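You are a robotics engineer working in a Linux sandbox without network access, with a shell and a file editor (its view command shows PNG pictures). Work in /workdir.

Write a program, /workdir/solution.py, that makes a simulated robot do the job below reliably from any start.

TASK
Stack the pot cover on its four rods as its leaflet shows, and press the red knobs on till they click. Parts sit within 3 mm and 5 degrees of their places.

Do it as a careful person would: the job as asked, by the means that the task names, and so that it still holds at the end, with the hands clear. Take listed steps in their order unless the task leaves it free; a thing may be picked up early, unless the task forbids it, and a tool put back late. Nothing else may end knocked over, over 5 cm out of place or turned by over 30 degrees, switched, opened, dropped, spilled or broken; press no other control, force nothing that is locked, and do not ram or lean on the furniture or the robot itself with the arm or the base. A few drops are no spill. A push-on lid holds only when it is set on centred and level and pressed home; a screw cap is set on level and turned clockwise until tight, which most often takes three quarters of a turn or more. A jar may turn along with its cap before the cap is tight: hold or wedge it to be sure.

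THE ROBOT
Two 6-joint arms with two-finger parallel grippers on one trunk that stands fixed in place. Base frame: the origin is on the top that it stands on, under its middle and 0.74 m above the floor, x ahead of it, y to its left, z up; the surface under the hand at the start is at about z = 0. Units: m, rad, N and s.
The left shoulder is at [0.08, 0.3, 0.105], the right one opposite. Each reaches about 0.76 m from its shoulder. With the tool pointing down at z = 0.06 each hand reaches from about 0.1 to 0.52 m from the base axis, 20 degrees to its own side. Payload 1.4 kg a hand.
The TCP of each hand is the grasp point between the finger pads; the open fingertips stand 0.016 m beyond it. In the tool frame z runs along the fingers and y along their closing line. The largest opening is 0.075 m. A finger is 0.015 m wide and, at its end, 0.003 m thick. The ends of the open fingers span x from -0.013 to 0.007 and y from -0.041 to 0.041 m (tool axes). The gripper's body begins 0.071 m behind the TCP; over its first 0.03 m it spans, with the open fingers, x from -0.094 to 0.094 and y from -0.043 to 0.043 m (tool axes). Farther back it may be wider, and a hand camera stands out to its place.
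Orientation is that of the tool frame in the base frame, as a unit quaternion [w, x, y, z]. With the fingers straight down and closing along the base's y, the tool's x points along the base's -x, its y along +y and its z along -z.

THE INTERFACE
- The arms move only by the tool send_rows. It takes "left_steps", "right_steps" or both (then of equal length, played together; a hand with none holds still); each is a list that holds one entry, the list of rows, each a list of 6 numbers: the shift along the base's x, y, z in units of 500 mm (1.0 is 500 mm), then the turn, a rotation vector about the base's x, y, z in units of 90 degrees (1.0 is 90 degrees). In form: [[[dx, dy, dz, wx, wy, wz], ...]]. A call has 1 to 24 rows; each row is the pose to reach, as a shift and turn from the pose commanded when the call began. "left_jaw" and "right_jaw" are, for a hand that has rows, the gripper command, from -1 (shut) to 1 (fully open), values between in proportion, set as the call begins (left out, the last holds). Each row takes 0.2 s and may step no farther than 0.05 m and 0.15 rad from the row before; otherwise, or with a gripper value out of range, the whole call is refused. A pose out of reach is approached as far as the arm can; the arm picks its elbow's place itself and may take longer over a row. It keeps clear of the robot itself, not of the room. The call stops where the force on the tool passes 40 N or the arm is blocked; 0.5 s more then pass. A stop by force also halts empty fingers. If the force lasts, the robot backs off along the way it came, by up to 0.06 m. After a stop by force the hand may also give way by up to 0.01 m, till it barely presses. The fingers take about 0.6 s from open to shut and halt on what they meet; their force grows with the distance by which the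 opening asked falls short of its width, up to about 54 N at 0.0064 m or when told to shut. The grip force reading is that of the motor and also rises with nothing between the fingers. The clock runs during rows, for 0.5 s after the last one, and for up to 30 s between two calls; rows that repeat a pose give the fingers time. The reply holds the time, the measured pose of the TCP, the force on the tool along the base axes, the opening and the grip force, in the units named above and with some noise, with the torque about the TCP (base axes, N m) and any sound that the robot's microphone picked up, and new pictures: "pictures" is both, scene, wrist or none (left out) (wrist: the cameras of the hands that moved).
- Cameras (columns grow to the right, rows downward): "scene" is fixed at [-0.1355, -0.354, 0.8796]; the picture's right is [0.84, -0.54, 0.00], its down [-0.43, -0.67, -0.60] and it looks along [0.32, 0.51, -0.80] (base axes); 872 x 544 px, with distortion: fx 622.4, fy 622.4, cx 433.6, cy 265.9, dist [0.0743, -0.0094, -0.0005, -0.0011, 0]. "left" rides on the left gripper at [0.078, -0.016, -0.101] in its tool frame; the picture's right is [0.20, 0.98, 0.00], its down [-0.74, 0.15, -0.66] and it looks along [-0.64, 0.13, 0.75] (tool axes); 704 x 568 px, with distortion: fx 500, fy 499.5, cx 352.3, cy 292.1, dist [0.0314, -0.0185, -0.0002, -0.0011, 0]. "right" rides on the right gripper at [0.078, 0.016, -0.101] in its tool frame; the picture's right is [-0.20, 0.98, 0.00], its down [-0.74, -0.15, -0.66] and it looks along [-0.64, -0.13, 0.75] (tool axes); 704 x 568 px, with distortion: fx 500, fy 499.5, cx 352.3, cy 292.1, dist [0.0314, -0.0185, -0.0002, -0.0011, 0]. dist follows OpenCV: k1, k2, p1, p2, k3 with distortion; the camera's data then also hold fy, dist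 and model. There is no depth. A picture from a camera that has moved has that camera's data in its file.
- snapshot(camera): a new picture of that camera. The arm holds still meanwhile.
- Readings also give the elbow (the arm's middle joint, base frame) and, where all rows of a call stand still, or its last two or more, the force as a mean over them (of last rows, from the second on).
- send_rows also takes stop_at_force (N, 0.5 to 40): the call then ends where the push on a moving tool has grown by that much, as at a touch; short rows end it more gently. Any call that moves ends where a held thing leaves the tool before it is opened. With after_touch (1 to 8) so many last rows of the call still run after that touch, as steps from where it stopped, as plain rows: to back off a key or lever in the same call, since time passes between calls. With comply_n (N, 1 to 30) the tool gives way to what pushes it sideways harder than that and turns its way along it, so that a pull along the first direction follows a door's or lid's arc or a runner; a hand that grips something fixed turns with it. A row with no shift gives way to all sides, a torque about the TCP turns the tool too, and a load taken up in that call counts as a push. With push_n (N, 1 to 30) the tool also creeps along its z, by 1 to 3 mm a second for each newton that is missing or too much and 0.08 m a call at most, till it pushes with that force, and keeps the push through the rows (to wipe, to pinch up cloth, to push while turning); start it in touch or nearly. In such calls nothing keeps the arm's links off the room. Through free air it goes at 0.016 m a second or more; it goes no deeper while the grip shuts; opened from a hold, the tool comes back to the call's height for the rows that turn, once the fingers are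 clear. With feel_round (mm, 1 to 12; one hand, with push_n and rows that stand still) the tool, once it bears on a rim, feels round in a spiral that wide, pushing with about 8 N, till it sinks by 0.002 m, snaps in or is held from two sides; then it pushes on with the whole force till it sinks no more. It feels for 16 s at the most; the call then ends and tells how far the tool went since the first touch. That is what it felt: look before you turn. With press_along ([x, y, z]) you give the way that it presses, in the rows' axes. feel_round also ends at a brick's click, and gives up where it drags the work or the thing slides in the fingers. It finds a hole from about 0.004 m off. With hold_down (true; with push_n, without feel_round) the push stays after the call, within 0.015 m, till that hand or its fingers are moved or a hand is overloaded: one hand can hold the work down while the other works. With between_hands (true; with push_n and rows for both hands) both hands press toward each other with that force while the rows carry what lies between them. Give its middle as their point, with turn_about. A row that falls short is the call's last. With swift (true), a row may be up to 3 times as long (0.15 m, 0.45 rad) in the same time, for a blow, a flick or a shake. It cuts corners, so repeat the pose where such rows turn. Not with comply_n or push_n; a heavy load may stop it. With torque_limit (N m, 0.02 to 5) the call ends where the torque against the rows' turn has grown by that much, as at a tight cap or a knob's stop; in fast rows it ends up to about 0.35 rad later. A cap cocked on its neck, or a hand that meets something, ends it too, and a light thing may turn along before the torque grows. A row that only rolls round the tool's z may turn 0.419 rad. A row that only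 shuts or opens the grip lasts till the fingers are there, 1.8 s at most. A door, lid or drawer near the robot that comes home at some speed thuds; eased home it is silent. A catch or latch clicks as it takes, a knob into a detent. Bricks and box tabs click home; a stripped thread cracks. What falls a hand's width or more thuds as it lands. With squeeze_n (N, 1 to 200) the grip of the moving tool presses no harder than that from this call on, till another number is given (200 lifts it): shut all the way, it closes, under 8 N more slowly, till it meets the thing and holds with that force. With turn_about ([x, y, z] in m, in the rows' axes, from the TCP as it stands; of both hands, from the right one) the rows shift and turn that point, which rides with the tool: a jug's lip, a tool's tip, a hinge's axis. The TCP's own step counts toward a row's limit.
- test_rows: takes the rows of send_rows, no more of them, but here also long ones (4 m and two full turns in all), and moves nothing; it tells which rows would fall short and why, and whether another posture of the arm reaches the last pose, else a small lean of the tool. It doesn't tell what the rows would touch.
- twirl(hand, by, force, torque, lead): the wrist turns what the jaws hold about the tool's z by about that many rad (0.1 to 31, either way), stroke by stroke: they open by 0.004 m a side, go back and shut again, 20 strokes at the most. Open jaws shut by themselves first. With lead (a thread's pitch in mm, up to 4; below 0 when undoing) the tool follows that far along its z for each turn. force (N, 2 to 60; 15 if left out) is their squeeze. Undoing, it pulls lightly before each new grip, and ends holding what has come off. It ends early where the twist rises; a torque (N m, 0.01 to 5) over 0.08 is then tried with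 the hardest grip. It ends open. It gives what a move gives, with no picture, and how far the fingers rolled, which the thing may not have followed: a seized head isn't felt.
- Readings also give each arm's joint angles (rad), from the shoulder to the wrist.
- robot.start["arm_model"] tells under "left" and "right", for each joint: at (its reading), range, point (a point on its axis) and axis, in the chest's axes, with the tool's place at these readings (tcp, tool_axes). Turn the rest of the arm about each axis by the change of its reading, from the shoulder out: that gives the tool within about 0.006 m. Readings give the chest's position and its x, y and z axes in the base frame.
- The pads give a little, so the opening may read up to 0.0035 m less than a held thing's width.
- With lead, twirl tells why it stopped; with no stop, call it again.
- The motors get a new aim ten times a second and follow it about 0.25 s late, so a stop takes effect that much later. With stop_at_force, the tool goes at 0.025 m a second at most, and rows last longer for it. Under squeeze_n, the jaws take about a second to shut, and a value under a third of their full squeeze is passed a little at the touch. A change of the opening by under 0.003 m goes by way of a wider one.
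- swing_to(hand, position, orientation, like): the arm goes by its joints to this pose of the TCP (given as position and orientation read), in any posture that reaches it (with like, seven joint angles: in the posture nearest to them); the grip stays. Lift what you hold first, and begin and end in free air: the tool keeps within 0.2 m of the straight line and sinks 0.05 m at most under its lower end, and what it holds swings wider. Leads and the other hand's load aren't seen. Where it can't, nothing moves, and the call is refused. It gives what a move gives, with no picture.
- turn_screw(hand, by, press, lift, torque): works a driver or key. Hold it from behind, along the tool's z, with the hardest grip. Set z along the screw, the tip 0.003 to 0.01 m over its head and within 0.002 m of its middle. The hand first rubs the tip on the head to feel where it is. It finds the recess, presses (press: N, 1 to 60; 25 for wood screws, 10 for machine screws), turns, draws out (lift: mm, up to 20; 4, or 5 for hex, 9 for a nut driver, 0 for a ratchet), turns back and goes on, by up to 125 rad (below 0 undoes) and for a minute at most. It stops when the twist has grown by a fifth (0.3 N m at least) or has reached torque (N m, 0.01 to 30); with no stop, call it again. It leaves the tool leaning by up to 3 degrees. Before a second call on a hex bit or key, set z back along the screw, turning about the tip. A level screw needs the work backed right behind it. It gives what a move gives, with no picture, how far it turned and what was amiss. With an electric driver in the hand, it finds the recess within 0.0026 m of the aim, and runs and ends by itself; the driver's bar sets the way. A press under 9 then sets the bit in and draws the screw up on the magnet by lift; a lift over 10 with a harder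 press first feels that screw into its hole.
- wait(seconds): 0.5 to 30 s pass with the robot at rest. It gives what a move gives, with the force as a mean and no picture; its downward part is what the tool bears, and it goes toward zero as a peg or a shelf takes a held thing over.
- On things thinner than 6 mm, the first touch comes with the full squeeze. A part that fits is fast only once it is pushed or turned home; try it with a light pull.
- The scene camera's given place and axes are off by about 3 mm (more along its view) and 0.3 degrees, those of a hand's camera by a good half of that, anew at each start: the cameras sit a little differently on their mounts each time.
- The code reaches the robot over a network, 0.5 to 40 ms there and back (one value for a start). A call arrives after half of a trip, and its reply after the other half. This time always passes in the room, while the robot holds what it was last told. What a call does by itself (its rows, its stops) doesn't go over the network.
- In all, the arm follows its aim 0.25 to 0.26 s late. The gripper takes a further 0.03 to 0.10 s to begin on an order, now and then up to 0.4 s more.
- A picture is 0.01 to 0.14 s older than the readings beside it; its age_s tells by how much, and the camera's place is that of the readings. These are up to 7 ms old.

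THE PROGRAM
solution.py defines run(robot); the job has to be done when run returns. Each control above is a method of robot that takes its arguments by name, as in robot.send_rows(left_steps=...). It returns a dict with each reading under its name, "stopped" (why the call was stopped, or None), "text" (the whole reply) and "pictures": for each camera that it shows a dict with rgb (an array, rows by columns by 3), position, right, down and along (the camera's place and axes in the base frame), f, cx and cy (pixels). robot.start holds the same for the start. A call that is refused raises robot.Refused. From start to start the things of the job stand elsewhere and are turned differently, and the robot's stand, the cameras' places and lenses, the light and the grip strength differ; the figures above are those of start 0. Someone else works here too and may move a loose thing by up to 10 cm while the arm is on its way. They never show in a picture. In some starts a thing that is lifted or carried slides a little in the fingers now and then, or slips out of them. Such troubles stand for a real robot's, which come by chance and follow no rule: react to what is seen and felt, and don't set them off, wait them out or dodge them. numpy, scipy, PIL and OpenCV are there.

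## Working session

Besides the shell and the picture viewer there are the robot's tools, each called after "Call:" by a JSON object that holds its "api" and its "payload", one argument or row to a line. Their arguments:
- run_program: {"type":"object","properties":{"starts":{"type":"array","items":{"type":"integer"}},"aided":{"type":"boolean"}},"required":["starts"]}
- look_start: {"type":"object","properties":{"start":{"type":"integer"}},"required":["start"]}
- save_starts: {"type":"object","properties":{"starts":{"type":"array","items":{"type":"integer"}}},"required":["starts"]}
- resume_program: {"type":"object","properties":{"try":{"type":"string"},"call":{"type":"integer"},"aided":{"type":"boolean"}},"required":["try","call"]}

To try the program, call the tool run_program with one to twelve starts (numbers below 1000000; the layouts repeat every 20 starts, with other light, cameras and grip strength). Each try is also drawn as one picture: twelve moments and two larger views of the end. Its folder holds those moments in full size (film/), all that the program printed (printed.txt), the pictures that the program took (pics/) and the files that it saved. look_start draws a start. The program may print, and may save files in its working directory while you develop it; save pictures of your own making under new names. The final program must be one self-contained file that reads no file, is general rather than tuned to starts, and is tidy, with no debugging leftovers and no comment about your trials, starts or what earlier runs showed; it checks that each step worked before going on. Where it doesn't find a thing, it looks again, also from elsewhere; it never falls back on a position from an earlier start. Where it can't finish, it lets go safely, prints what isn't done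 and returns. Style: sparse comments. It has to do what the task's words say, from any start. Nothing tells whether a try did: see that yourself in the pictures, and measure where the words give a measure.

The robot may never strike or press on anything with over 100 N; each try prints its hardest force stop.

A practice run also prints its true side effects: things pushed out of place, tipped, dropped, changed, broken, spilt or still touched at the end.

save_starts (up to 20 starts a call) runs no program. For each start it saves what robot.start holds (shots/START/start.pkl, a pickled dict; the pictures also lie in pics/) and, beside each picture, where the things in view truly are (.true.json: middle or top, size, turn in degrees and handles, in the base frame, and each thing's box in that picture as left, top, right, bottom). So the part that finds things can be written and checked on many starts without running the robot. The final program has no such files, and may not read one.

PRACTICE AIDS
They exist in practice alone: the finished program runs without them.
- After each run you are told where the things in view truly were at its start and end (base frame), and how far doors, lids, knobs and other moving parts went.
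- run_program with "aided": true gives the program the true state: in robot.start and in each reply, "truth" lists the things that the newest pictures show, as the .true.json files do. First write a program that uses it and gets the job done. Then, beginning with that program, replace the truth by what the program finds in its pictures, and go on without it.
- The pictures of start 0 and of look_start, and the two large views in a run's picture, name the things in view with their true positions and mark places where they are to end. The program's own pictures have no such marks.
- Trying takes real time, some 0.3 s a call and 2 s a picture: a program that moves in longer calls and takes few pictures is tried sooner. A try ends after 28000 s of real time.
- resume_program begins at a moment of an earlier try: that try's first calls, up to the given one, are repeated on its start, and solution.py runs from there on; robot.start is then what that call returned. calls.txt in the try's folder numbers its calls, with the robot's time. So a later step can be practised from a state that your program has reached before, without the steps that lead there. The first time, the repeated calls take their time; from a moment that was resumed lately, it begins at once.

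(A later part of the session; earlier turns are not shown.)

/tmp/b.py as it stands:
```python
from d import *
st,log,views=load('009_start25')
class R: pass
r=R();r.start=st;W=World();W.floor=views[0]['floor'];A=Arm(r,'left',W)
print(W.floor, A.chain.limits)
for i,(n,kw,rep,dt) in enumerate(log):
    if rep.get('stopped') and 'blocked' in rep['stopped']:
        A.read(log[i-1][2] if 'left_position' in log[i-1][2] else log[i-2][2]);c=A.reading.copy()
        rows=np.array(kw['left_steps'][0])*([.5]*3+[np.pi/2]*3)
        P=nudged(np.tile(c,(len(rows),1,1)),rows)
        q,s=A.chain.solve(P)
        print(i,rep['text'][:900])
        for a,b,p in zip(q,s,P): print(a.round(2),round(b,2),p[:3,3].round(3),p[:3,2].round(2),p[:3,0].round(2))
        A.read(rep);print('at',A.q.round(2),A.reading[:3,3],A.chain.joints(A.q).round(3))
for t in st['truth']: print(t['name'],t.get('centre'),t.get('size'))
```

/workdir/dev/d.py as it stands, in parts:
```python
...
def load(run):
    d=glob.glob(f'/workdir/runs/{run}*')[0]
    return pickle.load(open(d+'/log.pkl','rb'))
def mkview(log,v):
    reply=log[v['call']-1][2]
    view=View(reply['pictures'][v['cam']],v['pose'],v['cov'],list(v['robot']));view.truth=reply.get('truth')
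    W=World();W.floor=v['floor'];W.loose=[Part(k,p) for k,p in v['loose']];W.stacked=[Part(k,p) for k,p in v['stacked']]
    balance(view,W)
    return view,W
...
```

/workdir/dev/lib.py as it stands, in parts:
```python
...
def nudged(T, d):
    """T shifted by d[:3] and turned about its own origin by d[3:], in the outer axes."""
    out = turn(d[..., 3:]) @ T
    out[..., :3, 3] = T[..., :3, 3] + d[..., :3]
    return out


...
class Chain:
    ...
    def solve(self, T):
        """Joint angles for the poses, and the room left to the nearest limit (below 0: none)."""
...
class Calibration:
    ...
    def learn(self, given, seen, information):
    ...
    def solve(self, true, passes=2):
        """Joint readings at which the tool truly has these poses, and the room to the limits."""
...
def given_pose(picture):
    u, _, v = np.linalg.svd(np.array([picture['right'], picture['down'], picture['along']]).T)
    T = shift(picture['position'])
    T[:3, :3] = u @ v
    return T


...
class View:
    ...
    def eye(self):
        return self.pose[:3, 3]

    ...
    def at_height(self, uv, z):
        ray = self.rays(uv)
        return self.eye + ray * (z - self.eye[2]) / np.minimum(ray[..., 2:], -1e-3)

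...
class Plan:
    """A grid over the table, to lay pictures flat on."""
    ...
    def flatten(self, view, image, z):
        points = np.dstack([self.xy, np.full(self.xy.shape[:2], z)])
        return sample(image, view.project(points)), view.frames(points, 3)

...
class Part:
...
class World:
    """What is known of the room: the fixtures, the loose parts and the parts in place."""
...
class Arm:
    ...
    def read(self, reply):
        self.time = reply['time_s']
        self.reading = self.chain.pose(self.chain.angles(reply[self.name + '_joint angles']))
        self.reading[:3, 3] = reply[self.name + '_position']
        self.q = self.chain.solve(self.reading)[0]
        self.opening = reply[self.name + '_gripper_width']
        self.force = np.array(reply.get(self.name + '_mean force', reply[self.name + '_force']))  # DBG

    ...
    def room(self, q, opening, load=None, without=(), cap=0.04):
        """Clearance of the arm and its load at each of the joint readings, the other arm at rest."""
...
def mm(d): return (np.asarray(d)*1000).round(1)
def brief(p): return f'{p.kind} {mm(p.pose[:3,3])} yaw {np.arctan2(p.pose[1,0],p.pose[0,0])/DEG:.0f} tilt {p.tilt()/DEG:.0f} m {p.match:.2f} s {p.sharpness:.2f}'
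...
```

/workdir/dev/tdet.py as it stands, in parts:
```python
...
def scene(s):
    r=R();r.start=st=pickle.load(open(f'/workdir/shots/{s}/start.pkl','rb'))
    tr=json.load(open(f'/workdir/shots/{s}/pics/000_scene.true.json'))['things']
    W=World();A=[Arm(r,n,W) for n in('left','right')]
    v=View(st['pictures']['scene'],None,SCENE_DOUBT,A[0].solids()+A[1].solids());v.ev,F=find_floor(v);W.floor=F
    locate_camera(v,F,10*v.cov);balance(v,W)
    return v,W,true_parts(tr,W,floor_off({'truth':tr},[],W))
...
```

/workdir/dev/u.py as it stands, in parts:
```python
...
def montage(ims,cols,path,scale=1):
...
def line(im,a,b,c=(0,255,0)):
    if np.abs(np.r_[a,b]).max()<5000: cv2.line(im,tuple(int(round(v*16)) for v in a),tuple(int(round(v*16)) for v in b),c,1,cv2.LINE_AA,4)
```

```bash
cd /workdir/dev && cp /tmp/b.py tb.py && python3 tb.py | cut -c1-400
```

```text
[[ 1.      0.0059  0.      0.3176]
 [-0.0059  1.      0.     -0.0964]
 [ 0.      0.      1.      0.    ]
 [ 0.      0.      0.      1.    ]] [[-3.0194 -1.5359  0.0349 -1.5359 -1.5359 -2.0595]
 [ 2.5831  2.0595  3.0543  1.5359  1.5359  2.0595]]
118 time_s: 262.1
left_position: [0.403, 0.3938, 0.1842]
left_orientation: [-0.035, -0.631, 0.701, -0.331]
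left_force: [2.8, 3.0, 1.0]
left_torque: [0.0, 0.04, 0.03]
left_gripper_width: 0.075
left_finger_force: 0.0
left_joint angles: [-0.639, 0.353, 0.0, 1.401, 1.398, 0.894, 0.822]
left_elbow: [0.149, 0.3662, 0.353]
right_position: [0.1922, -0.4341, 0.2132]
right_orientation: [0.134, 0.385, 0.911, -0.055]
right_force: [-0.7, 0.4, -0.1]
right_torque: [-0.04, -0.01, 0.01]
right_gripper_width: 0.075
right_finger_force: 0.1
right_joint angles: [-0.796, -0.346, 0.0, 1.738, 1.457, 1.569, 0.005]
right_elbow: [0.012, -0.25, 0.353]
left joints allow a turn about the tool's z of: [2.967, -1.222]
the left forearm leant on something, up to 24 N
chest position: [-0.0, -0.0001, 0.105]
chest axes: [[1.0, 0.0, 0.0], [0.0, 1.0, 0.0], [0.0, 0.0, 1.0]]
stops so far: 1
stopped in row 11 (left hand): the arm was
[ 0.79 -0.27  1.71  1.44 -0.08  0.09] 0.09 [0.216 0.433 0.209] [ 0.24  0.12 -0.96] [-0.61 -0.75 -0.25]
[ 0.77 -0.19  1.67  1.44 -0.16  0.18] 0.1 [0.241 0.429 0.206] [ 0.27  0.04 -0.96] [-0.57 -0.8  -0.19]
[ 0.75 -0.11  1.63  1.43 -0.23  0.28] 0.1 [0.266 0.425 0.203] [ 0.29 -0.04 -0.96] [-0.52 -0.85 -0.12]
[ 0.73 -0.03  1.59  1.43 -0.3   0.37] 0.11 [0.29  0.42  0.201] [ 0.31 -0.12 -0.94] [-0.47 -0.88 -0.04]
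[ 0.72  0.04  1.55  1.42 -0.38  0.45] 0.12 [0.313 0.415 0.198] [ 0.33 -0.2  -0.92] [-0.42 -0.91  0.04]
[ 0.7   0.12  1.51  1.41 -0.45  0.54] 0.12 [0.335 0.41  0.196] [ 0.35 -0.28 -0.9 ] [-0.37 -0.92  0.14]
[ 0.68  0.19  1.48  1.41 -0.52  0.63] 0.13 [0.357 0.406 0.193] [ 0.36 -0.35 -0.87] [-0.32 -0.92  0.24]
[ 0.66  0.26  1.44  1.4  -0.59  0.71] 0.13 [0.378 0.401 0.19 ] [ 0.37 -0.42 -0.83] [-0.27 -0.9   0.34]
[ 0.65  0.33  1.41  1.4  -0.66  0.8 ] 0.14 [0.398 0.397 0.186] [ 0.37 -0.48 -0.79] [-0.22 -0.87  0.43]
[ 0.63  0.4   1.37  1.39 -0.73  0.88] 0.14 [0.418 0.393 0.182] [ 0.38 -0.55 -0.75] [-0.16 -0.83  0.53]
[ 0.61  0.47  1.33  1.39 -0.79  0.96] 0.15 [0.436 0.389 0.177] [ 0.38 -0.6  -0.7 ] [-0.11 -0.78  0.61]
at [ 0.64  0.35  1.4   1.4  -0.68  0.82] [0.403  0.3938 0.1842] [[0.076 0.312 0.105]
 [0.149 0.366 0.353]
 [0.352 0.517 0.367]
 [0.351 0.516 0.293]]
178 time_s: 404.8
left_position: [0.4538, 0.3895, 0.1807]
left_orientation: [-0.077, -0.651, 0.663, -0.361]
left_force: [2.5, 2.5, 0.4]
left_torque: [-0.02, 0.04, -0.01]
left_gripper_width: 0.075
left_finger_force: 0.0
left_joint angles: [-0.578, 0.532, 0.0, 1.208, 1.414, 0.815, 0.97]
left_elbow: [0.1889, 0.3841, 0.3331]
right_position: [0.1911, -0.4345, 0.2108]
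right_orientation: [0.133, 0.385, 0.912, -0.055]
right_force: [-1.6, -0.4, 0.4]
right_torque: [-0.04, 0.02, -0.02]
right_gripper_width: 0.075
right_finger_force: 0.2
right_joint angles: [-0.799, -0.347, 0.0, 1.749, 1.45, 1.569, 0.0]
right_elbow: [0.011, -0.2499, 0.3531]
left joints allow a turn about the tool's z of: [3.142, -1.047]
the left forearm leant on something, up to 23 N
chest position: [-0.0, -0.0001, 0.105]
chest axes: [[1.0, 0.0, 0.0], [0.0, 1.0, 0.0], [0.0, 0.0, 1.0]]
stops so far: 2
stopped in row 11 (left hand): the ar
[ 0.77 -0.27  1.7   1.44 -0.07  0.1 ] 0.09 [0.219 0.431 0.21 ] [ 0.24  0.13 -0.96] [-0.62 -0.74 -0.25]
[ 0.75 -0.18  1.64  1.44 -0.15  0.2 ] 0.1 [0.247 0.428 0.209] [ 0.27  0.05 -0.96] [-0.57 -0.8  -0.2 ]
[ 0.73 -0.09  1.59  1.43 -0.22  0.3 ] 0.1 [0.275 0.425 0.208] [ 0.3  -0.03 -0.95] [-0.52 -0.84 -0.14]
[ 0.71 -0.    1.54  1.43 -0.3   0.39] 0.11 [0.302 0.421 0.206] [ 0.32 -0.11 -0.94] [-0.47 -0.88 -0.06]
[ 0.69  0.08  1.49  1.42 -0.37  0.49] 0.12 [0.328 0.417 0.204] [ 0.34 -0.19 -0.92] [-0.42 -0.91  0.03]
[ 0.66  0.16  1.44  1.41 -0.44  0.58] 0.12 [0.354 0.412 0.201] [ 0.35 -0.27 -0.9 ] [-0.37 -0.92  0.13]
[ 0.64  0.25  1.39  1.41 -0.51  0.67] 0.13 [0.378 0.407 0.198] [ 0.36 -0.34 -0.87] [-0.32 -0.92  0.23]
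[ 0.62  0.33  1.34  1.4  -0.58  0.76] 0.13 [0.402 0.402 0.194] [ 0.37 -0.41 -0.83] [-0.27 -0.91  0.33]
[ 0.6   0.41  1.29  1.4  -0.65  0.85] 0.14 [0.425 0.397 0.189] [ 0.38 -0.48 -0.79] [-0.22 -0.88  0.42]
[ 0.58  0.49  1.24  1.39 -0.72  0.94] 0.14 [0.446 0.392 0.183] [ 0.38 -0.54 -0.75] [-0.17 -0.84  0.52]
[ 0.57  0.57  1.19  1.39 -0.79  1.02] 0.15 [0.467 0.387 0.176] [ 0.38 -0.6  -0.7 ] [-0.11 -0.79  0.61]
at [ 0.58  0.53  1.21  1.42 -0.76  0.97] [0.4538 0.3895 0.1807] [[0.077 0.311 0.105]
 [0.189 0.384 0.332]
 [0.4   0.522 0.351]
 [0.399 0.521 0.277]]
234 time_s: 548.5
left_position: [0.4568, 0.3882, 0.1806]
left_orientation: [-0.078, -0.653, 0.66, -0.363]
left_force: [2.1, 2.0, -0.3]
left_torque: [-0.03, 0.02, 0.0]
left_gripper_width: 0.075
left_finger_force: 0.1
left_joint angles: [-0.574, 0.538, 0.0, 1.203, 1.408, 0.81, 0.984]
left_elbow: [0.19, 0.3842, 0.332]
right_position: [0.1911, -0.4347, 0.2112]
right_orientation: [0.135, 0.384, 0.912, -0.055]
right_force: [-1.1, 0.6, -0.1]
right_torque: [0.0, -0.05, -0.02]
right_gripper_width: 0.075
right_finger_force: 0.0
right_joint angles: [-0.803, -0.349, 0.0, 1.749, 1.45, 1.566, -0.003]
right_elbow: [0.0109, -0.2491, 0.3528]
left joints allow a turn about the tool's z of: [3.142, -1.047]
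the left forearm leant on something, up to 21 N
chest position: [-0.0, -0.0001, 0.105]
chest axes: [[1.0, 0.0, 0.0], [0.0, 1.0, 0.0], [0.0, 0.0, 1.0]]
stops so far: 3
stopped in row 11 (left hand): the arm 
[ 0.78 -0.26  1.7   1.44 -0.08  0.1 ] 0.09 [0.219 0.432 0.209] [ 0.24  0.13 -0.96] [-0.61 -0.75 -0.25]
[ 0.76 -0.18  1.65  1.44 -0.15  0.2 ] 0.1 [0.247 0.429 0.208] [ 0.27  0.05 -0.96] [-0.56 -0.8  -0.2 ]
[ 0.73 -0.09  1.6   1.43 -0.23  0.3 ] 0.11 [0.274 0.426 0.207] [ 0.3  -0.03 -0.95] [-0.52 -0.85 -0.13]
[ 0.71 -0.    1.54  1.42 -0.3   0.39] 0.11 [0.301 0.422 0.205] [ 0.32 -0.11 -0.94] [-0.47 -0.88 -0.05]
[ 0.69  0.08  1.49  1.42 -0.37  0.48] 0.12 [0.327 0.418 0.203] [ 0.34 -0.19 -0.92] [-0.42 -0.91  0.04]
[ 0.67  0.16  1.44  1.41 -0.44  0.58] 0.12 [0.353 0.413 0.2  ] [ 0.35 -0.27 -0.9 ] [-0.37 -0.92  0.13]
[ 0.65  0.25  1.39  1.41 -0.52  0.67] 0.13 [0.377 0.408 0.197] [ 0.36 -0.34 -0.87] [-0.32 -0.92  0.23]
[ 0.63  0.33  1.34  1.4  -0.59  0.76] 0.13 [0.401 0.403 0.192] [ 0.37 -0.41 -0.83] [-0.27 -0.9   0.33]
[ 0.61  0.41  1.29  1.4  -0.66  0.85] 0.14 [0.424 0.398 0.188] [ 0.38 -0.48 -0.79] [-0.22 -0.88  0.43]
[ 0.59  0.49  1.25  1.39 -0.72  0.94] 0.14 [0.445 0.393 0.182] [ 0.38 -0.54 -0.75] [-0.17 -0.84  0.52]
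[ 0.57  0.57  1.2   1.39 -0.79  1.02] 0.15 [0.466 0.388 0.175] [ 0.38 -0.6  -0.7 ] [-0.11 -0.78  0.61]
at [ 0.57  0.54  1.2   1.41 -0.76  0.98] [0.4568 0.3882 0.1806] [[0.077 0.311 0.105]
 [0.19  0.384 0.332]
 [0.402 0.521 0.35 ]
 [0.401 0.52  0.276]]
yellow slat [0.395, 0.125, 0.027] [0.16, 0.028, 0.03]
yellow slat [0.312, -0.213, 0.027] [0.16, 0.028, 0.03]
blue slat [0.444, 0.244, 0.027] [0.16, 0.028, 0.03]
blue slat [0.167, -0.328, 0.02] [0.16, 0.028, 0.03]
white slat [0.156, 0.074, 0.014] [0.16, 0.028, 0.03]
white slat [0.451, -0.444, 0.027] [0.16, 0.028, 0.03]
post knob [0.482, -0.052, 0.026] [0.026, 0.026, 0.027]
post knob [0.134, 0.184, 0.013] [0.026, 0.026, 0.027]
post knob [0.491, -0.168, 0.026] [0.026, 0.026, 0.027]
post knob [0.319, -0.451, 0.026] [0.026, 0.026, 0.027]
slat board [0.36, -0.1, 0.01] [0.76, 0.32, 0.02]
pot cover floor [0.315, -0.1, 0.071] [0.16, 0.16, 0.119]
pot cover leaflet [0.644, -0.107, 0.133] [0.42, 0.193, 0.265]
```

View /workdir/runs/009_start25/film.png

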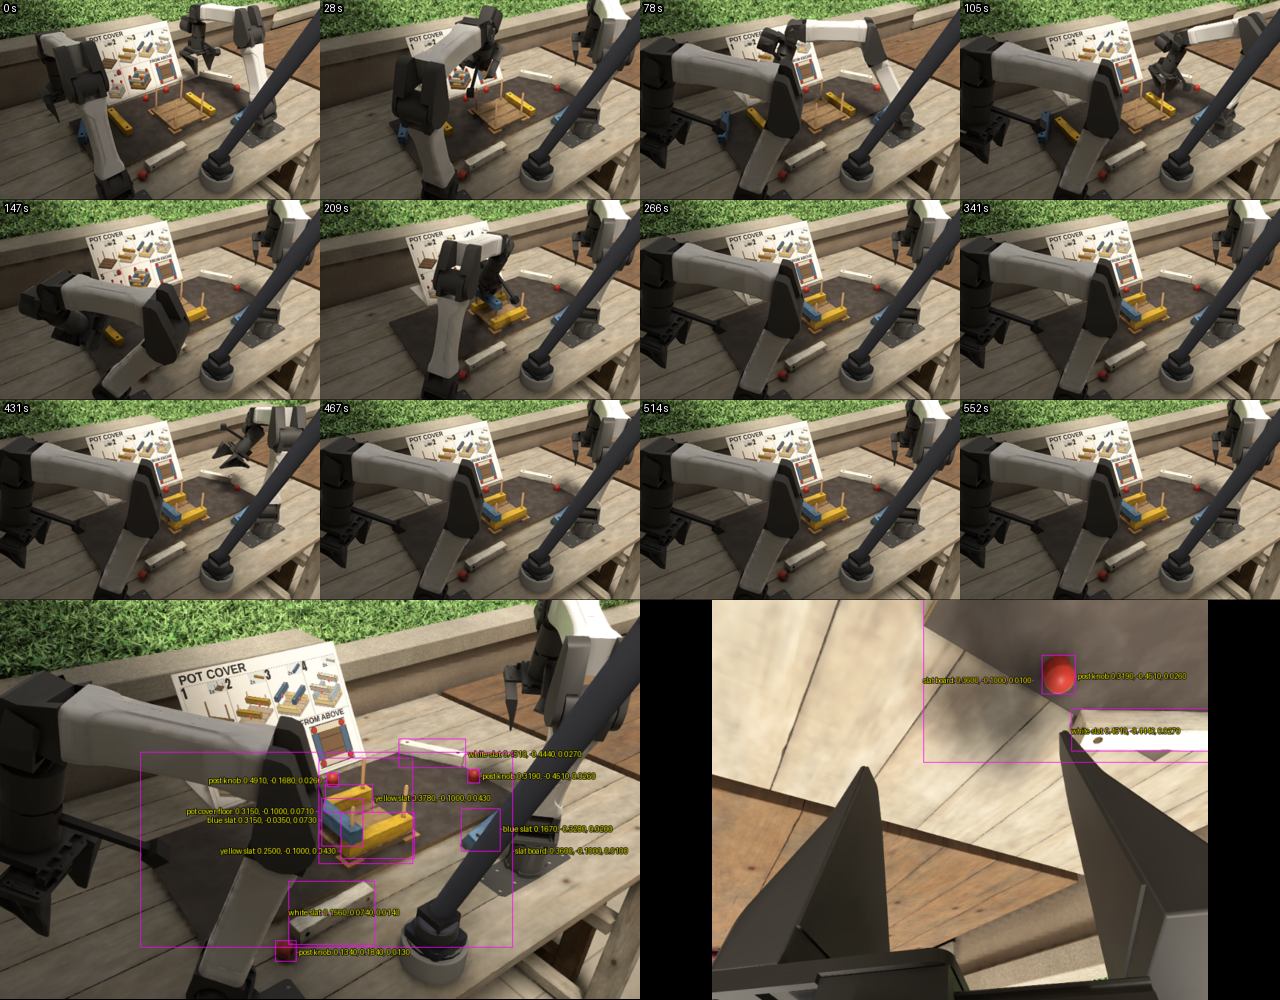

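```bash
cd /workdir/dev && python3 d.py 009_start25 "[45,51,66,81,86,70]" 3 0.8; python3 - <<'E'
import pickle,numpy as np
for s in range(20):
    st=pickle.load(open(f'/workdir/shots/{s}/start.pkl','rb'))
    p=st['pictures']['scene'];print(s,np.round(p['position'],2),np.round(p['along'],2),st['arm_model']['left']['point'][0])
st=pickle.load(open('/workdir/runs/009_start25/log.pkl','rb'))[0];p=st['pictures']['scene'];print(np.round(p['position'],2),np.round(p['along'],2))
E
```

```text
0 [-0.14 -0.35  0.88] [ 0.32  0.51 -0.8 ] [0.06, 0.3, -0.0409]
1 [-0.21  0.37  0.88] [ 0.51 -0.38 -0.77] [0.06, 0.3, -0.0409]
2 [-0.08 -0.35  0.88] [ 0.35  0.49 -0.8 ] [0.06, 0.3, -0.0409]
3 [-0.18  0.26  0.97] [ 0.46 -0.31 -0.83] [0.06, 0.3, -0.0409]
4 [-0.22  0.43  0.92] [ 0.51 -0.39 -0.77] [0.06, 0.3, -0.0409]
5 [-0.13  0.43  0.9 ] [ 0.4  -0.46 -0.79] [0.06, 0.3, -0.0409]
6 [-0.04  0.42  0.86] [ 0.28 -0.53 -0.8 ] [0.06, 0.3, -0.0409]
7 [-0.24 -0.38  0.79] [ 0.48  0.6  -0.64] [0.06, 0.3, -0.0409]
8 [-0.19  0.38  0.91] [ 0.5  -0.41 -0.76] [0.06, 0.3, -0.0409]
9 [-0.33 -1.22  0.47] [ 0.51  0.82 -0.26] [0.06, 0.3, -0.0409]
10 [-0.1  -0.02  0.63] [ 0.46 -0.15 -0.87] [0.06, 0.3, -0.0409]
11 [-0.19  0.23  1.35] [ 0.35 -0.09 -0.93] [0.06, 0.3, -0.0409]
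12 [-0.09  0.42  0.95] [ 0.34 -0.47 -0.81] [0.06, 0.3, -0.0409]
13 [-0.03  0.39  0.99] [ 0.27 -0.42 -0.86] [0.06, 0.3, -0.0409]
14 [-0.11  0.35  0.98] [ 0.39 -0.38 -0.84] [0.06, 0.3, -0.0409]
15 [-0.6  -0.69  0.82] [ 0.63  0.6  -0.5 ] [0.06, 0.3, -0.0409]
16 [ 0.07 -0.59  0.95] [ 0.17  0.55 -0.82] [0.06, 0.3, -0.0409]
17 [0.1  0.41 0.96] [ 0.16 -0.52 -0.84] [0.06, 0.3, -0.0409]
18 [-0.06  0.03  1.05] [ 0.29 -0.01 -0.96] [0.06, 0.3, -0.0409]
19 [-0.19  0.39  0.86] [ 0.5  -0.38 -0.78] [0.06, 0.3, -0.0409]
[-0.36  0.47  0.66] [ 0.69 -0.48 -0.54]
```

View /tmp/m.png

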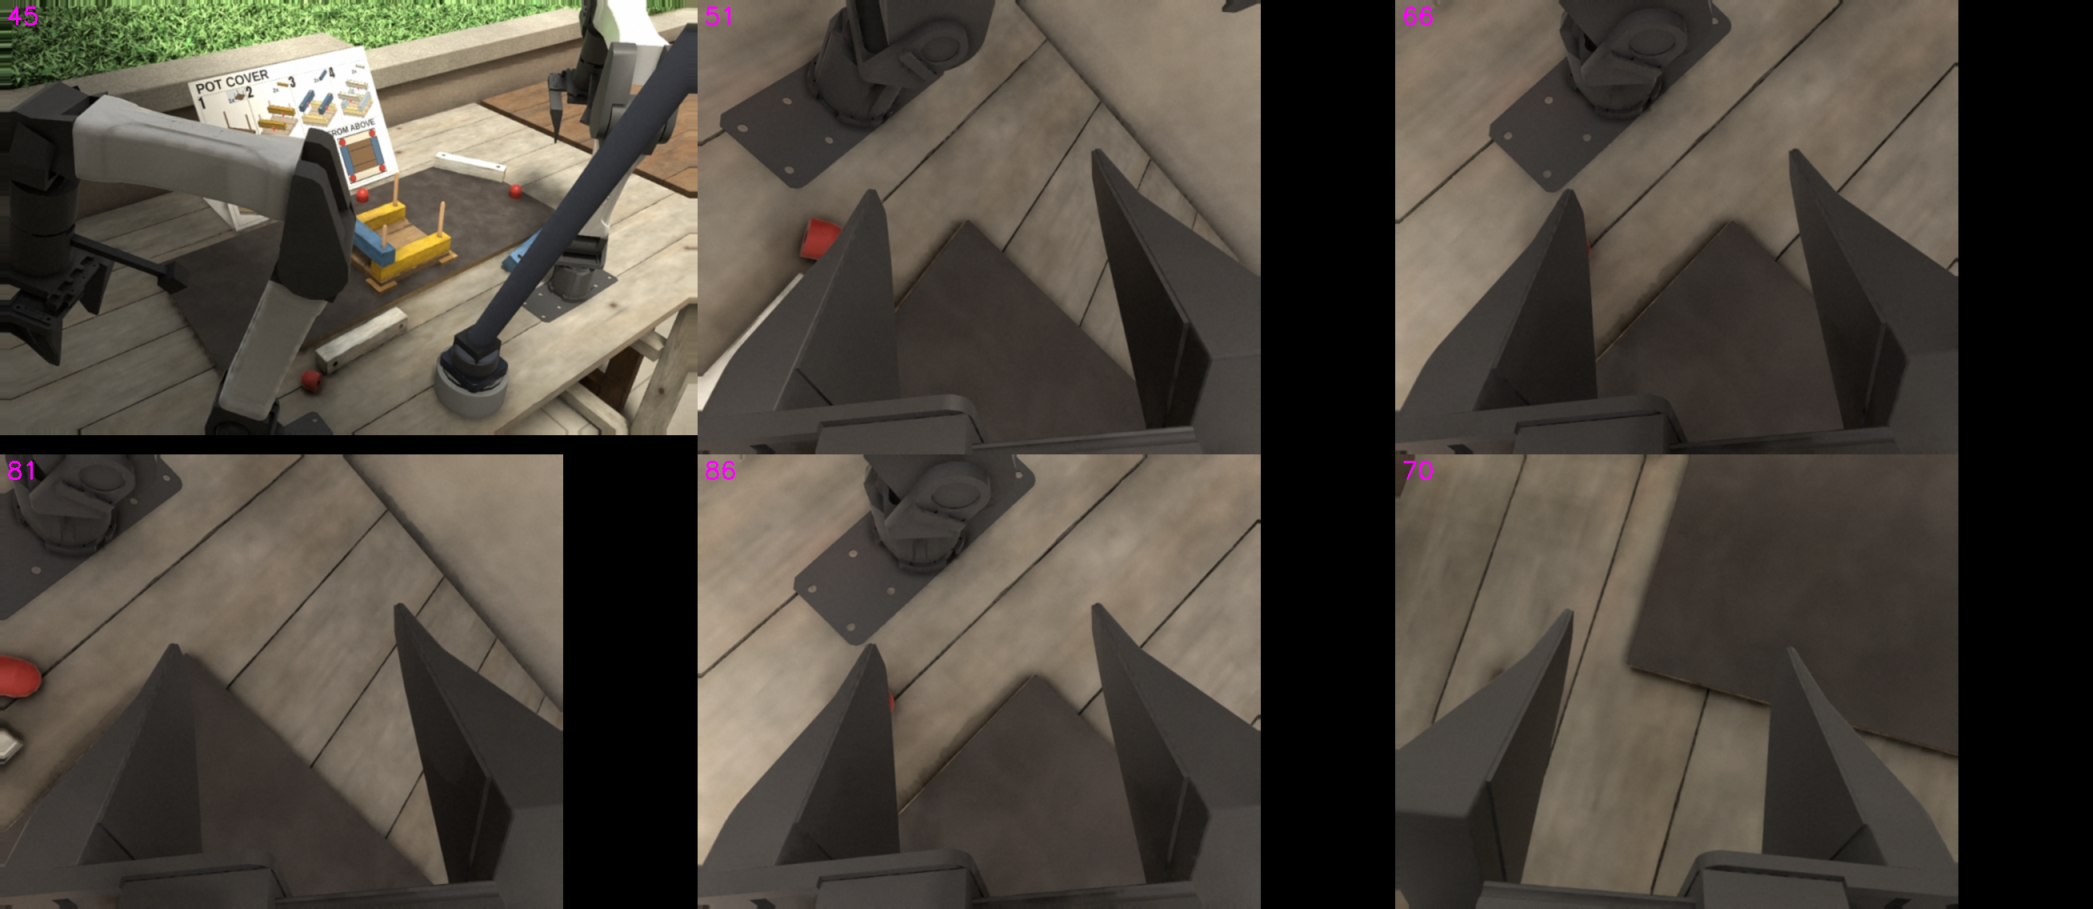

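```bash
cd /workdir/dev && cat > twall.py <<'E'
from tdet import *
ims=[]
def flat(v,label,F):
    P=Plan(0.004,(-0.3,-1.0),(1.0,1.0))
    f,ins=P.flatten(v,v.image,0.0);f=(f*ins[...,None]).astype(np.uint8)[::-1,::-1].copy()
    for y in (.5,.6,.7,.8,-.6,-.8):
        u=int((1.0-y)/.004);cv2.line(f,(u,0),(u,12),(255,0,0),1);cv2.line(f,(u,313),(u,325),(255,0,0),1);cv2.line(f,(u,160),(u,165),(255,0,0),1)
    for x in (0,.6,.7,.8):
        u=int((1.0-x)/.004);cv2.line(f,(0,u),(12,u),(255,0,0),1);cv2.line(f,(488,u),(500,u),(255,0,0),1)
    cv2.putText(f,f'{label} fx={F[0,3]:.2f} fy={F[1,3]:.2f}',(150,318),0,.6,(255,255,0),1)
    return f
for s in eval(sys.argv[1]):
    v,W,_=scene(s);ims.append(flat(v,s,W.floor))
montage(ims,4,'/tmp/m.png',1)
E
python3 twall.py "range(20)"; python3 - <<'E'
import sys;sys.path.insert(0,'/workdir/dev')
from d import *
st,log,views=load('009_start25')
for i,pts in ((51,[(1018-698,2),(1260-698,275)]),(81,[(345,0),(562,250)])):
    v,W=mkview(log,views[i]);print([v.at_height(np.array(p)/.8,0) for p in pts])
E
```

```text
[array([0.0921, 0.5915, 0.    ]), array([0.6208, 0.599 , 0.    ])]
[array([0.1766, 0.589 , 0.    ]), array([0.6017, 0.5923, 0.    ])]
```

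View /tmp/m.png

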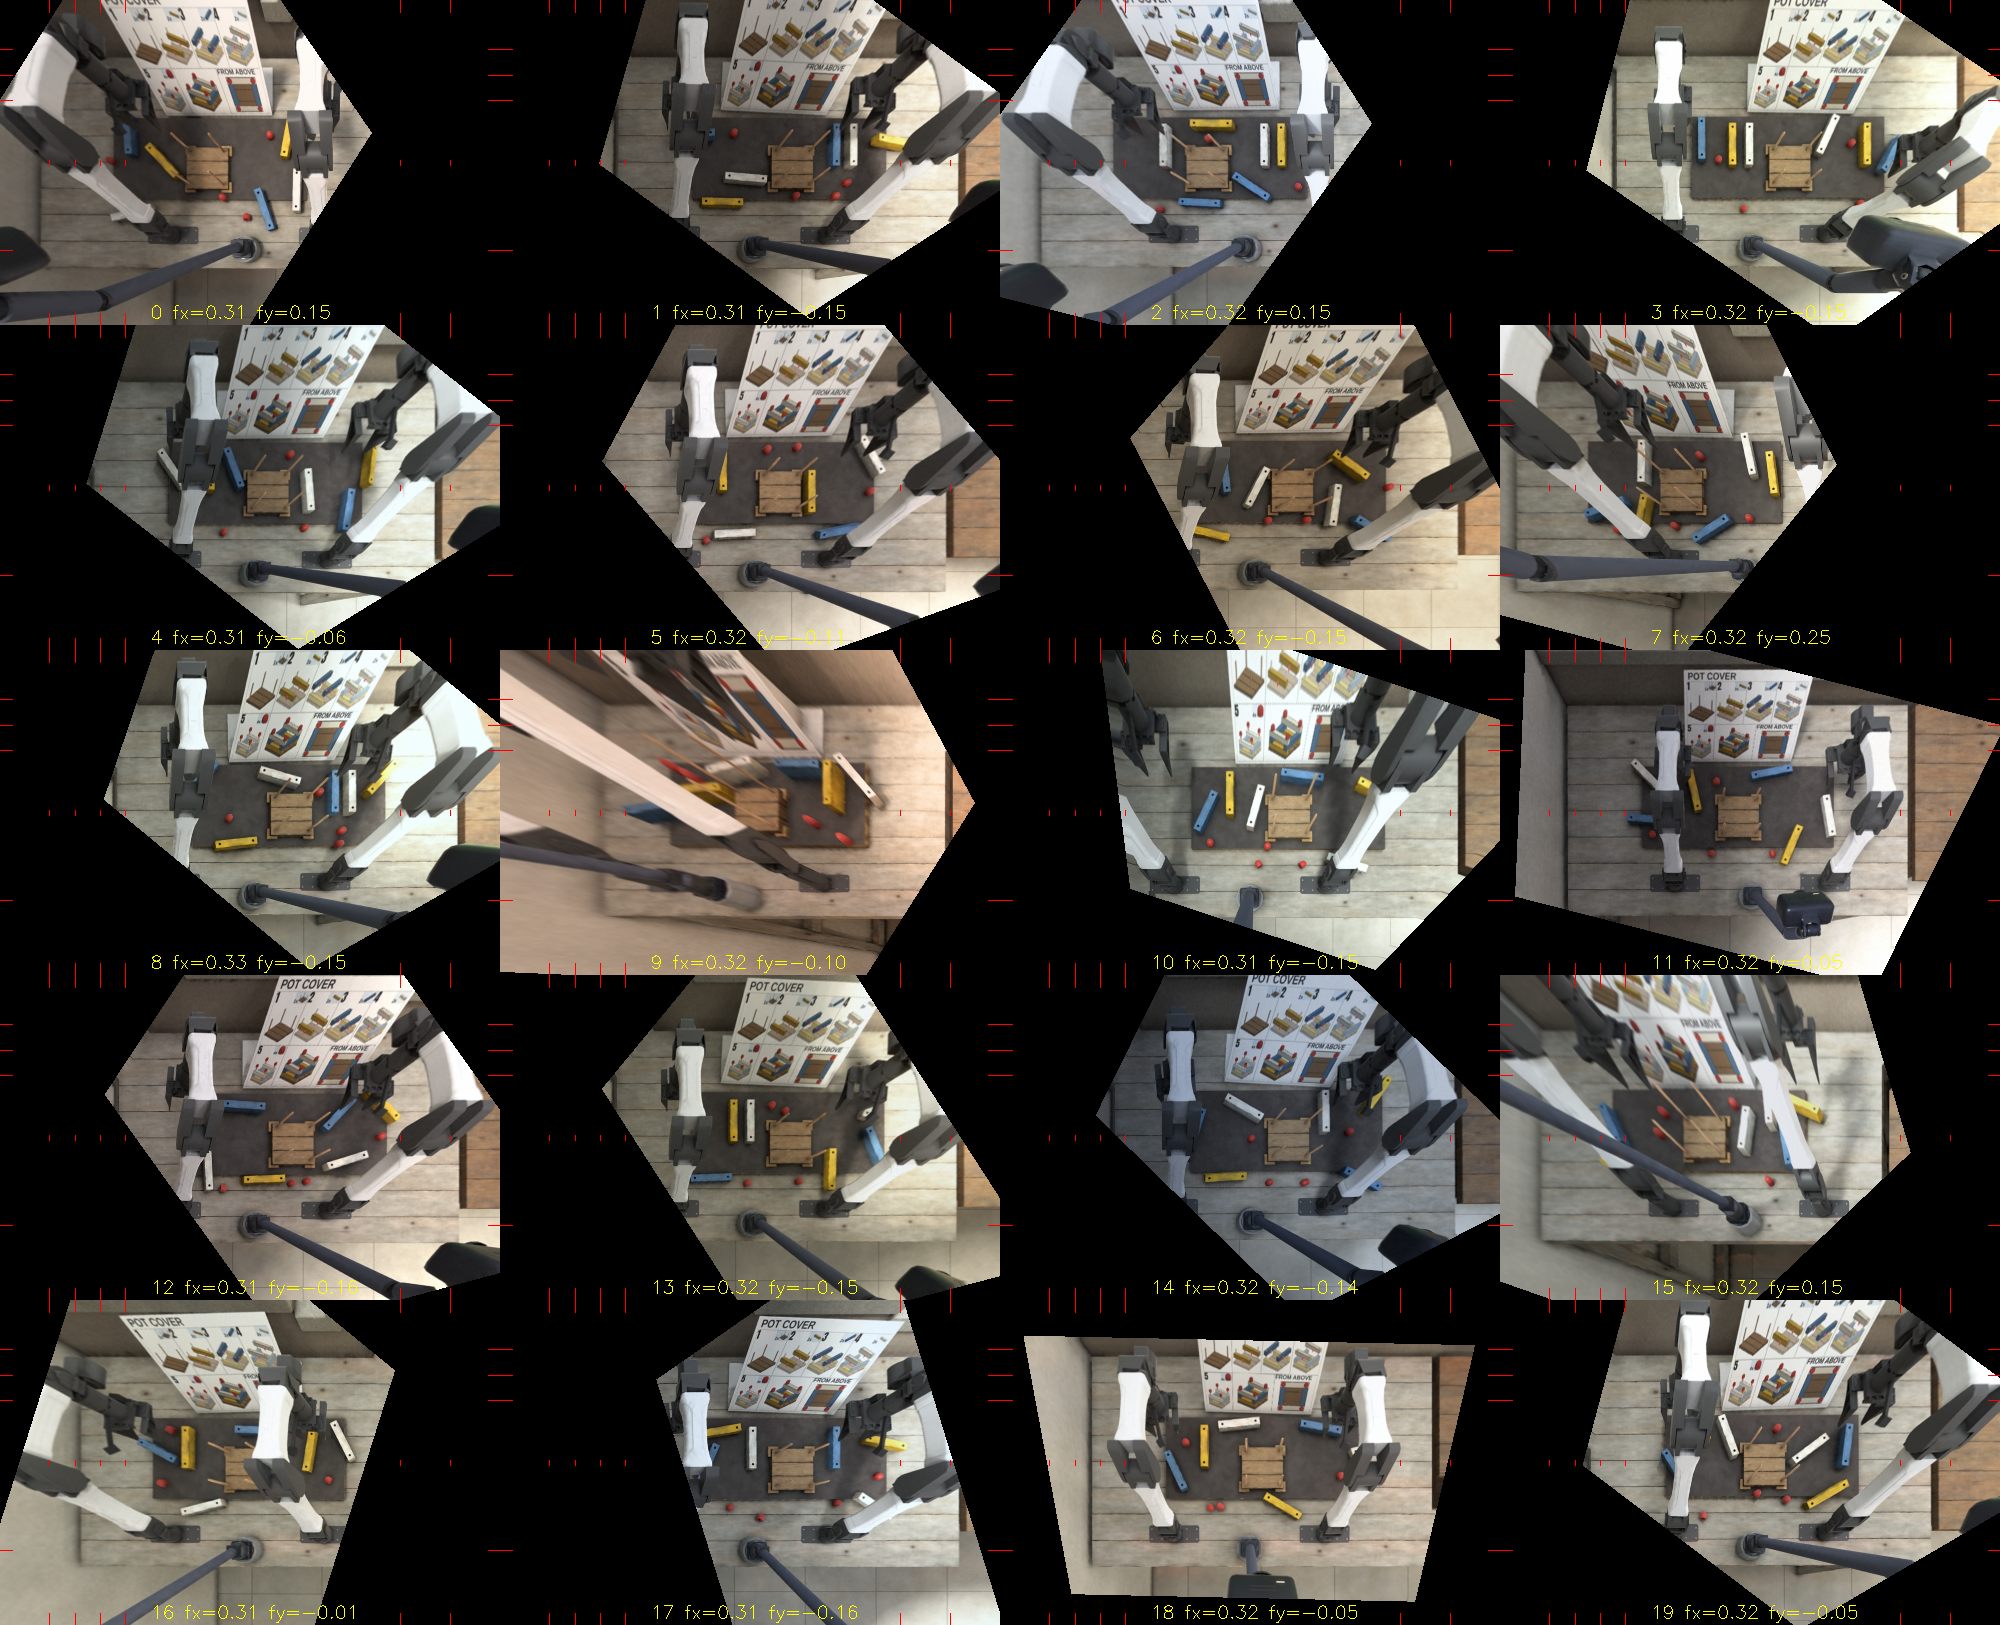

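```bash
cd /workdir/dev && cat > tb.py <<'E'
from d import *
st,log,views=load('009_start27')
class R: pass
r=R();r.start=st;W=World();A=Arm(r,'left',W);B=Arm(r,'right',W);A.other=B;B.other=A
for v in views:
    if v['call']>246: break
    last=v
    for a in (A,B):
        if v['cam']==a.name and v['held'] is None and len(a.calibration.sights)<25:
            a.calibration.learn(given_pose(log[v['call']-1][2]['pictures'][a.name]),v['pose'],np.eye(6)*1e6)
W.floor=last['floor'];W.loose=[Part(k,p) for k,p in last['loose']];W.stacked=[Part(k,p) for k,p in last['stacked']]
print(W.floor[:3,3],[brief(p) for p in W.loose])
for i in range(244,249):
    n,kw,rep,dt=log[i];a=A if 'left_steps' in kw else B
    a.read(log[i-1][2]);c=a.reading.copy()
    rows=np.array(kw[a.name+'_steps'][0])*([.5]*3+[np.pi/2]*3)
    P=nudged(np.tile(c,(len(rows),1,1)),rows)
    q,s=a.chain.solve(P);room=a.room(q,a.opening)
    print(i,a.name,rep['stopped'],[l for l in rep['text'].split('\n') if 'leant' in l or 'back' in l],kw.get(a.name+'_jaw'))
    for x,b,p in zip(q,room,P): print(x.round(2),mm(b),p[:3,3].round(3),p[:3,2].round(2),p[:3,0].round(2))
    a.read(rep);print('at',a.q.round(2),a.reading[:3,3],rep[a.name+'_force'])
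E
python3 tb.py | cut -c1-300; grep -c . ../runs/009_start27/trace.txt; python3 - <<'E'
import pickle,glob,collections,re
c=collections.Counter()
for f in glob.glob('/workdir/runs/00[789]*/log.pkl'):
    st,log,views=pickle.load(open(f,'rb'))
    for n,kw,rep,dt in log:
        for l in rep['text'].split('\n'):
            if not re.match(r'(left_|right_|time_s|chest|\w+ joints allow|truth|stops so)',l): c[re.sub(r'[-\d.]+','#',l)[:170]]+=1
for l,n in c.most_common(40): print(n,l)
E
```

```text
[0.315  0.2483 0.    ] ['red [185.7 284.5  13.7] yaw -0 tilt 0 m 0.00 s 0.00']
244 left None [] None
[ 0.19 -0.58  2.23  1.31 -0.07 -1.03] 21.8 [0.199 0.353 0.124] [ 0.19 -0.04 -0.98] [-0.65  0.75 -0.15]
at [ 0.19 -0.58  2.23  1.31 -0.07 -1.03] [0.1986 0.3537 0.124 ] [-0.8, -0.4, 2.8]
245 left None [] 0.040000000000000036
[ 0.33 -0.6   2.18  1.32  0.   -1.15] 40.0 [0.195 0.389 0.143] [ 0.23  0.08 -0.97] [-0.67  0.73 -0.1 ]
[ 0.46 -0.63  2.14  1.32  0.07 -1.26] 40.0 [0.184 0.422 0.165] [ 0.24  0.2  -0.95] [-0.7   0.71 -0.03]
[ 0.59 -0.65  2.09  1.33  0.14 -1.37] 40.0 [0.165 0.45  0.187] [ 0.22  0.32 -0.92] [-0.74  0.67  0.05]
[ 0.72 -0.68  2.05  1.34  0.2  -1.48] 40.0 [0.141 0.473 0.21 ] [ 0.18  0.42 -0.89] [-0.77  0.62  0.14]
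[ 0.84 -0.7   2.    1.35  0.27 -1.58] 40.0 [0.113 0.489 0.233] [ 0.11  0.52 -0.85] [-0.8   0.55  0.23]
[ 0.88 -0.71  1.97  1.34  0.31 -1.64] 40.0 [0.102 0.496 0.252] [ 0.08  0.57 -0.81] [-0.8   0.53  0.3 ]
[ 0.76 -0.7   1.94  1.31  0.31 -1.63] 40.0 [0.131 0.496 0.263] [ 0.17  0.59 -0.79] [-0.74  0.61  0.29]
[ 0.63 -0.69  1.91  1.28  0.32 -1.62] 40.0 [0.161 0.49  0.275] [ 0.27  0.59 -0.76] [-0.68  0.68  0.28]
[ 0.51 -0.67  1.88  1.26  0.32 -1.61] 40.0 [0.19  0.48  0.286] [ 0.37  0.57 -0.74] [-0.61  0.74  0.27]
[ 0.38 -0.66  1.85  1.23  0.33 -1.6 ] 40.0 [0.217 0.466 0.298] [ 0.46  0.53 -0.71] [-0.53  0.8   0.26]
[ 0.26 -0.65  1.82  1.2   0.34 -1.59] 40.0 [0.243 0.448 0.31 ] [ 0.55  0.49 -0.68] [-0.45  0.86  0.25]
[ 0.13 -0.64  1.79  1.17  0.34 -1.58] 40.0 [0.266 0.426 0.322] [ 0.63  0.42 -0.65] [-0.36  0.9   0.23]
[ 0.01 -0.62  1.77  1.14  0.35 -1.57] 40.0 [0.285 0.4   0.335] [ 0.71  0.35 -0.61] [-0.27  0.94  0.22]
[-0.11 -0.61  1.74  1.11  0.35 -1.56] 40.0 [0.302 0.372 0.347] [ 0.77  0.26 -0.58] [-0.17  0.96  0.2 ]
[-0.24 -0.6   1.71  1.09  0.36 -1.55] 40.0 [0.314 0.341 0.36 ] [ 0.82  0.16 -0.55] [-0.07  0.98  0.18]
at [-0.23 -0.61  1.72  1.08  0.35 -1.56] [0.3124 0.3428 0.3575] [0.4, -0.6, 3.7]
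246 left stopped in row 15 (left hand): the force on the tool passed its limit at 44 N (the readings are from after the stop); the commanded pose is now the measured one [] 0.040000000000000036
[-0.35 -0.6   1.69  1.06  0.36 -1.55] 40.0 [0.32 0.31 0.37] [ 0.86  0.06 -0.51] [0.04 0.98 0.17]
[-0.48 -0.59  1.66  1.03  0.36 -1.54] 40.0 [0.324 0.277 0.383] [ 0.88 -0.05 -0.48] [0.14 0.98 0.15]
[-0.6  -0.57  1.64  1.    0.37 -1.53] 40.0 [0.323 0.243 0.396] [ 0.88 -0.17 -0.44] [0.25 0.96 0.13]
[-0.72 -0.56  1.61  0.97  0.37 -1.52] 40.0 [0.317 0.21  0.408] [ 0.87 -0.28 -0.4 ] [0.35 0.93 0.11]
[-0.84 -0.55  1.58  0.95  0.38 -1.51] 40.0 [0.307 0.178 0.42 ] [ 0.84 -0.39 -0.37] [0.45 0.89 0.09]
[-0.83 -0.55  1.67  0.98  0.36 -1.48] 40.0 [0.309 0.177 0.379] [ 0.81 -0.36 -0.47] [0.45 0.89 0.1 ]
[-0.81 -0.55  1.76  1.02  0.34 -1.45] 40.0 [0.308 0.179 0.338] [ 0.76 -0.32 -0.57] [0.45 0.89 0.11]
[-0.8  -0.55  1.85  1.05  0.32 -1.43] 40.0 [0.303 0.184 0.297] [ 0.7  -0.27 -0.66] [0.45 0.89 0.11]
[-0.78 -0.55  1.93  1.08  0.3  -1.4 ] 40.0 [0.296 0.192 0.258] [ 0.63 -0.21 -0.75] [0.45 0.89 0.12]
[-0.77 -0.55  2.02  1.12  0.28 -1.38] 40.0 [0.284 0.204 0.22 ] [ 0.55 -0.16 -0.82] [0.44 0.89 0.13]
[-0.76 -0.55  2.11  1.15  0.26 -1.35] 26.5 [0.27  0.217 0.185] [ 0.47 -0.09 -0.88] [0.43 0.89 0.13]
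[-0.74 -0.55  2.2   1.19  0.23 -1.32] 9.6 [0.253 0.232 0.153] [ 0.37 -0.03 -0.93] [0.42 0.9  0.14]
[-0.73 -0.55  2.29  1.22  0.21 -1.3 ] -7.9 [0.233 0.249 0.123] [ 0.28  0.04 -0.96] [0.4  0.9  0.15]
[-0.71 -0.56  2.37  1.26  0.19 -1.27] 1.1 [0.21  0.267 0.098] [ 0.17  0.1  -0.98] [0.38 0.91 0.17]
[-0.7  -0.56  2.46  1.29  0.17 -1.25] 5.8 [0.186 0.286 0.076] [ 0.07  0.17 -0.98] [0.37 0.91 0.18]
at [-0.71 -0.56  2.28  1.17  0.23 -1.32] [0.246  0.2452 0.1298] [-5.0, -1.2, 4.5]
247 left None [] None
[-0.71 -0.55  2.24  1.21  0.23 -1.32] 3.1 [0.246 0.245 0.14 ] [ 0.33  0.02 -0.94] [0.39 0.91 0.16]
[-0.71 -0.55  2.19  1.24  0.23 -1.32] 10.4 [0.246 0.245 0.15 ] [ 0.33  0.02 -0.94] [0.39 0.91 0.16]
[-0.71 -0.54  2.15  1.28  0.23 -1.32] 19.8 [0.247 0.245 0.16 ] [ 0.33  0.02 -0.94] [0.39 0.91 0.16]
at [-0.71 -0.53  2.15  1.29  0.23 -1.32] [0.2438 0.246  0.1574] [-0.3, 2.0, -2.3]
248 left None [] 1.0
[-0.8  -0.57  2.08  1.33  0.19 -1.31] 27.8 [0.236 0.225 0.18 ] [ 0.34 -0.08 -0.94] [0.47 0.88 0.1 ]
[-0.88 -0.61  2.01  1.36  0.16 -1.3 ] 40.0 [0.224 0.208 0.203] [ 0.35 -0.18 -0.92] [0.55 0.84 0.05]
[-0.97 -0.65  1.94  1.4   0.13 -1.3 ] 40.0 [0.209 0.195 0.225] [ 0.35 -0.28 -0.89] [ 0.62  0.79 -0.01]
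[-1.05 -0.68  1.87  1.43  0.1  -1.29] 40.0 [0.192 0.185 0.247] [ 0.33 -0.38 -0.86] [ 0.69  0.72 -0.06]
[-1.06 -0.68  1.85  1.44  0.08 -1.29] 40.0 [0.189 0.184 0.252] [ 0.32 -0.4  -0.86] [ 0.7   0.71 -0.07]
[-0.95 -0.63  1.89  1.43  0.08 -1.3 ] 40.0 [0.205 0.193 0.234] [ 0.32 -0.31 -0.89] [ 0.62  0.78 -0.05]
[-0.85 -0.59  1.93  1.41  0.09 -1.31] 40.0 [0.22  0.205 0.216] [ 0.31 -0.22 -0.92] [ 0.54  0.84 -0.02]
[-0.74 -0.54  1.97  1.4   0.09 -1.31] 40.0 [0.232 0.22  0.198] [ 0.29 -0.14 -0.95] [0.46 0.89 0.  ]
[-0.64 -0.49  2.01  1.38  0.09 -1.32] 34.5 [0.241 0.237 0.179] [ 0.24 -0.07 -0.97] [0.37 0.93 0.03]
[-0.54 -0.44  2.05  1.37  0.1  -1.33] 23.8 [0.247 0.257 0.161] [ 0.19 -0.   -0.98] [0.28 0.96 0.05]
[-0.43 -0.39  2.09  1.35  0.1  -1.34] 8.6 [0.25  0.278 0.143] [ 0.13  0.05 -0.99] [0.19 0.98 0.08]
[-0.33 -0.34  2.13  1.34  0.1  -1.35] -2.2 [0.248 0.299 0.125] [ 0.05  0.09 -0.99] [0.1  0.99 0.1 ]
at [-0.33 -0.34  2.12  1.34  0.1  -1.34] [0.2482 0.2983 0.125 ] [-0.1, 0.4, 1.6]
370
26 taken
19 left hand out of reach, approached as far as the arm can: row # (row #: joint # at its end (# is at the shoulder); short by # m and # rad)
12 heard: snap
7 stopped in row # (left hand): the force on the tool changed by as much as was asked; the commanded pose now lies on the row's line, as far along as the tool got
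3 the left forearm leant on something, up to # N
3 stopped in row # (left hand): the arm was blocked; the commanded pose is now the measured one
2 stopped in row # (right hand): the force on the tool changed by as much as was asked; the commanded pose now lies on the row's line, as far along as the tool got
1 stopped in row # (left hand): the force on the tool passed its limit at # N (the readings are from after the stop); the commanded pose is now the measured one
```

Call:
{"api": "save_starts", "payload": {
  "starts": [47,67,87,107,127,147,37,57,77,97,45,65,34,54,32,52]
}}

```text
shots/47: start.pkl, pics/000_scene.true.json, pics/000_right.true.json, pics/000_left.true.json
shots/67: start.pkl, pics/000_scene.true.json, pics/000_right.true.json, pics/000_left.true.json
shots/87: start.pkl, pics/000_scene.true.json, pics/000_right.true.json, pics/000_left.true.json
shots/107: start.pkl, pics/000_scene.true.json, pics/000_right.true.json, pics/000_left.true.json
shots/127: start.pkl, pics/000_scene.true.json, pics/000_right.true.json, pics/000_left.true.json
shots/147: start.pkl, pics/000_scene.true.json, pics/000_right.true.json, pics/000_left.true.json
shots/37: start.pkl, pics/000_scene.true.json, pics/000_right.true.json, pics/000_left.true.json
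shots/57: start.pkl, pics/000_scene.true.json, pics/000_right.true.json, pics/000_left.true.json
shots/77: start.pkl, pics/000_scene.true.json, pics/000_right.true.json, pics/000_left.true.json
shots/97: start.pkl, pics/000_scene.true.json, pics/000_right.true.json, pics/000_left.true.json
shots/45: start.pkl, pics/000_scene.true.json, pics/000_right.true.json, pics/000_left.true.json
shots/65: start.pkl, pics/000_scene.true.json, pics/000_right.true.json, pics/000_left.true.json
shots/34: start.pkl, pics/000_scene.true.json, pics/000_right.true.json, pics/000_left.true.json
shots/54: start.pkl, pics/000_scene.true.json, pics/000_right.true.json, pics/000_left.true.json
shots/32: start.pkl, pics/000_scene.true.json, pics/000_right.true.json, pics/000_left.true.json
shots/52: start.pkl, pics/000_scene.true.json, pics/000_right.true.json, pics/000_left.true.json
```

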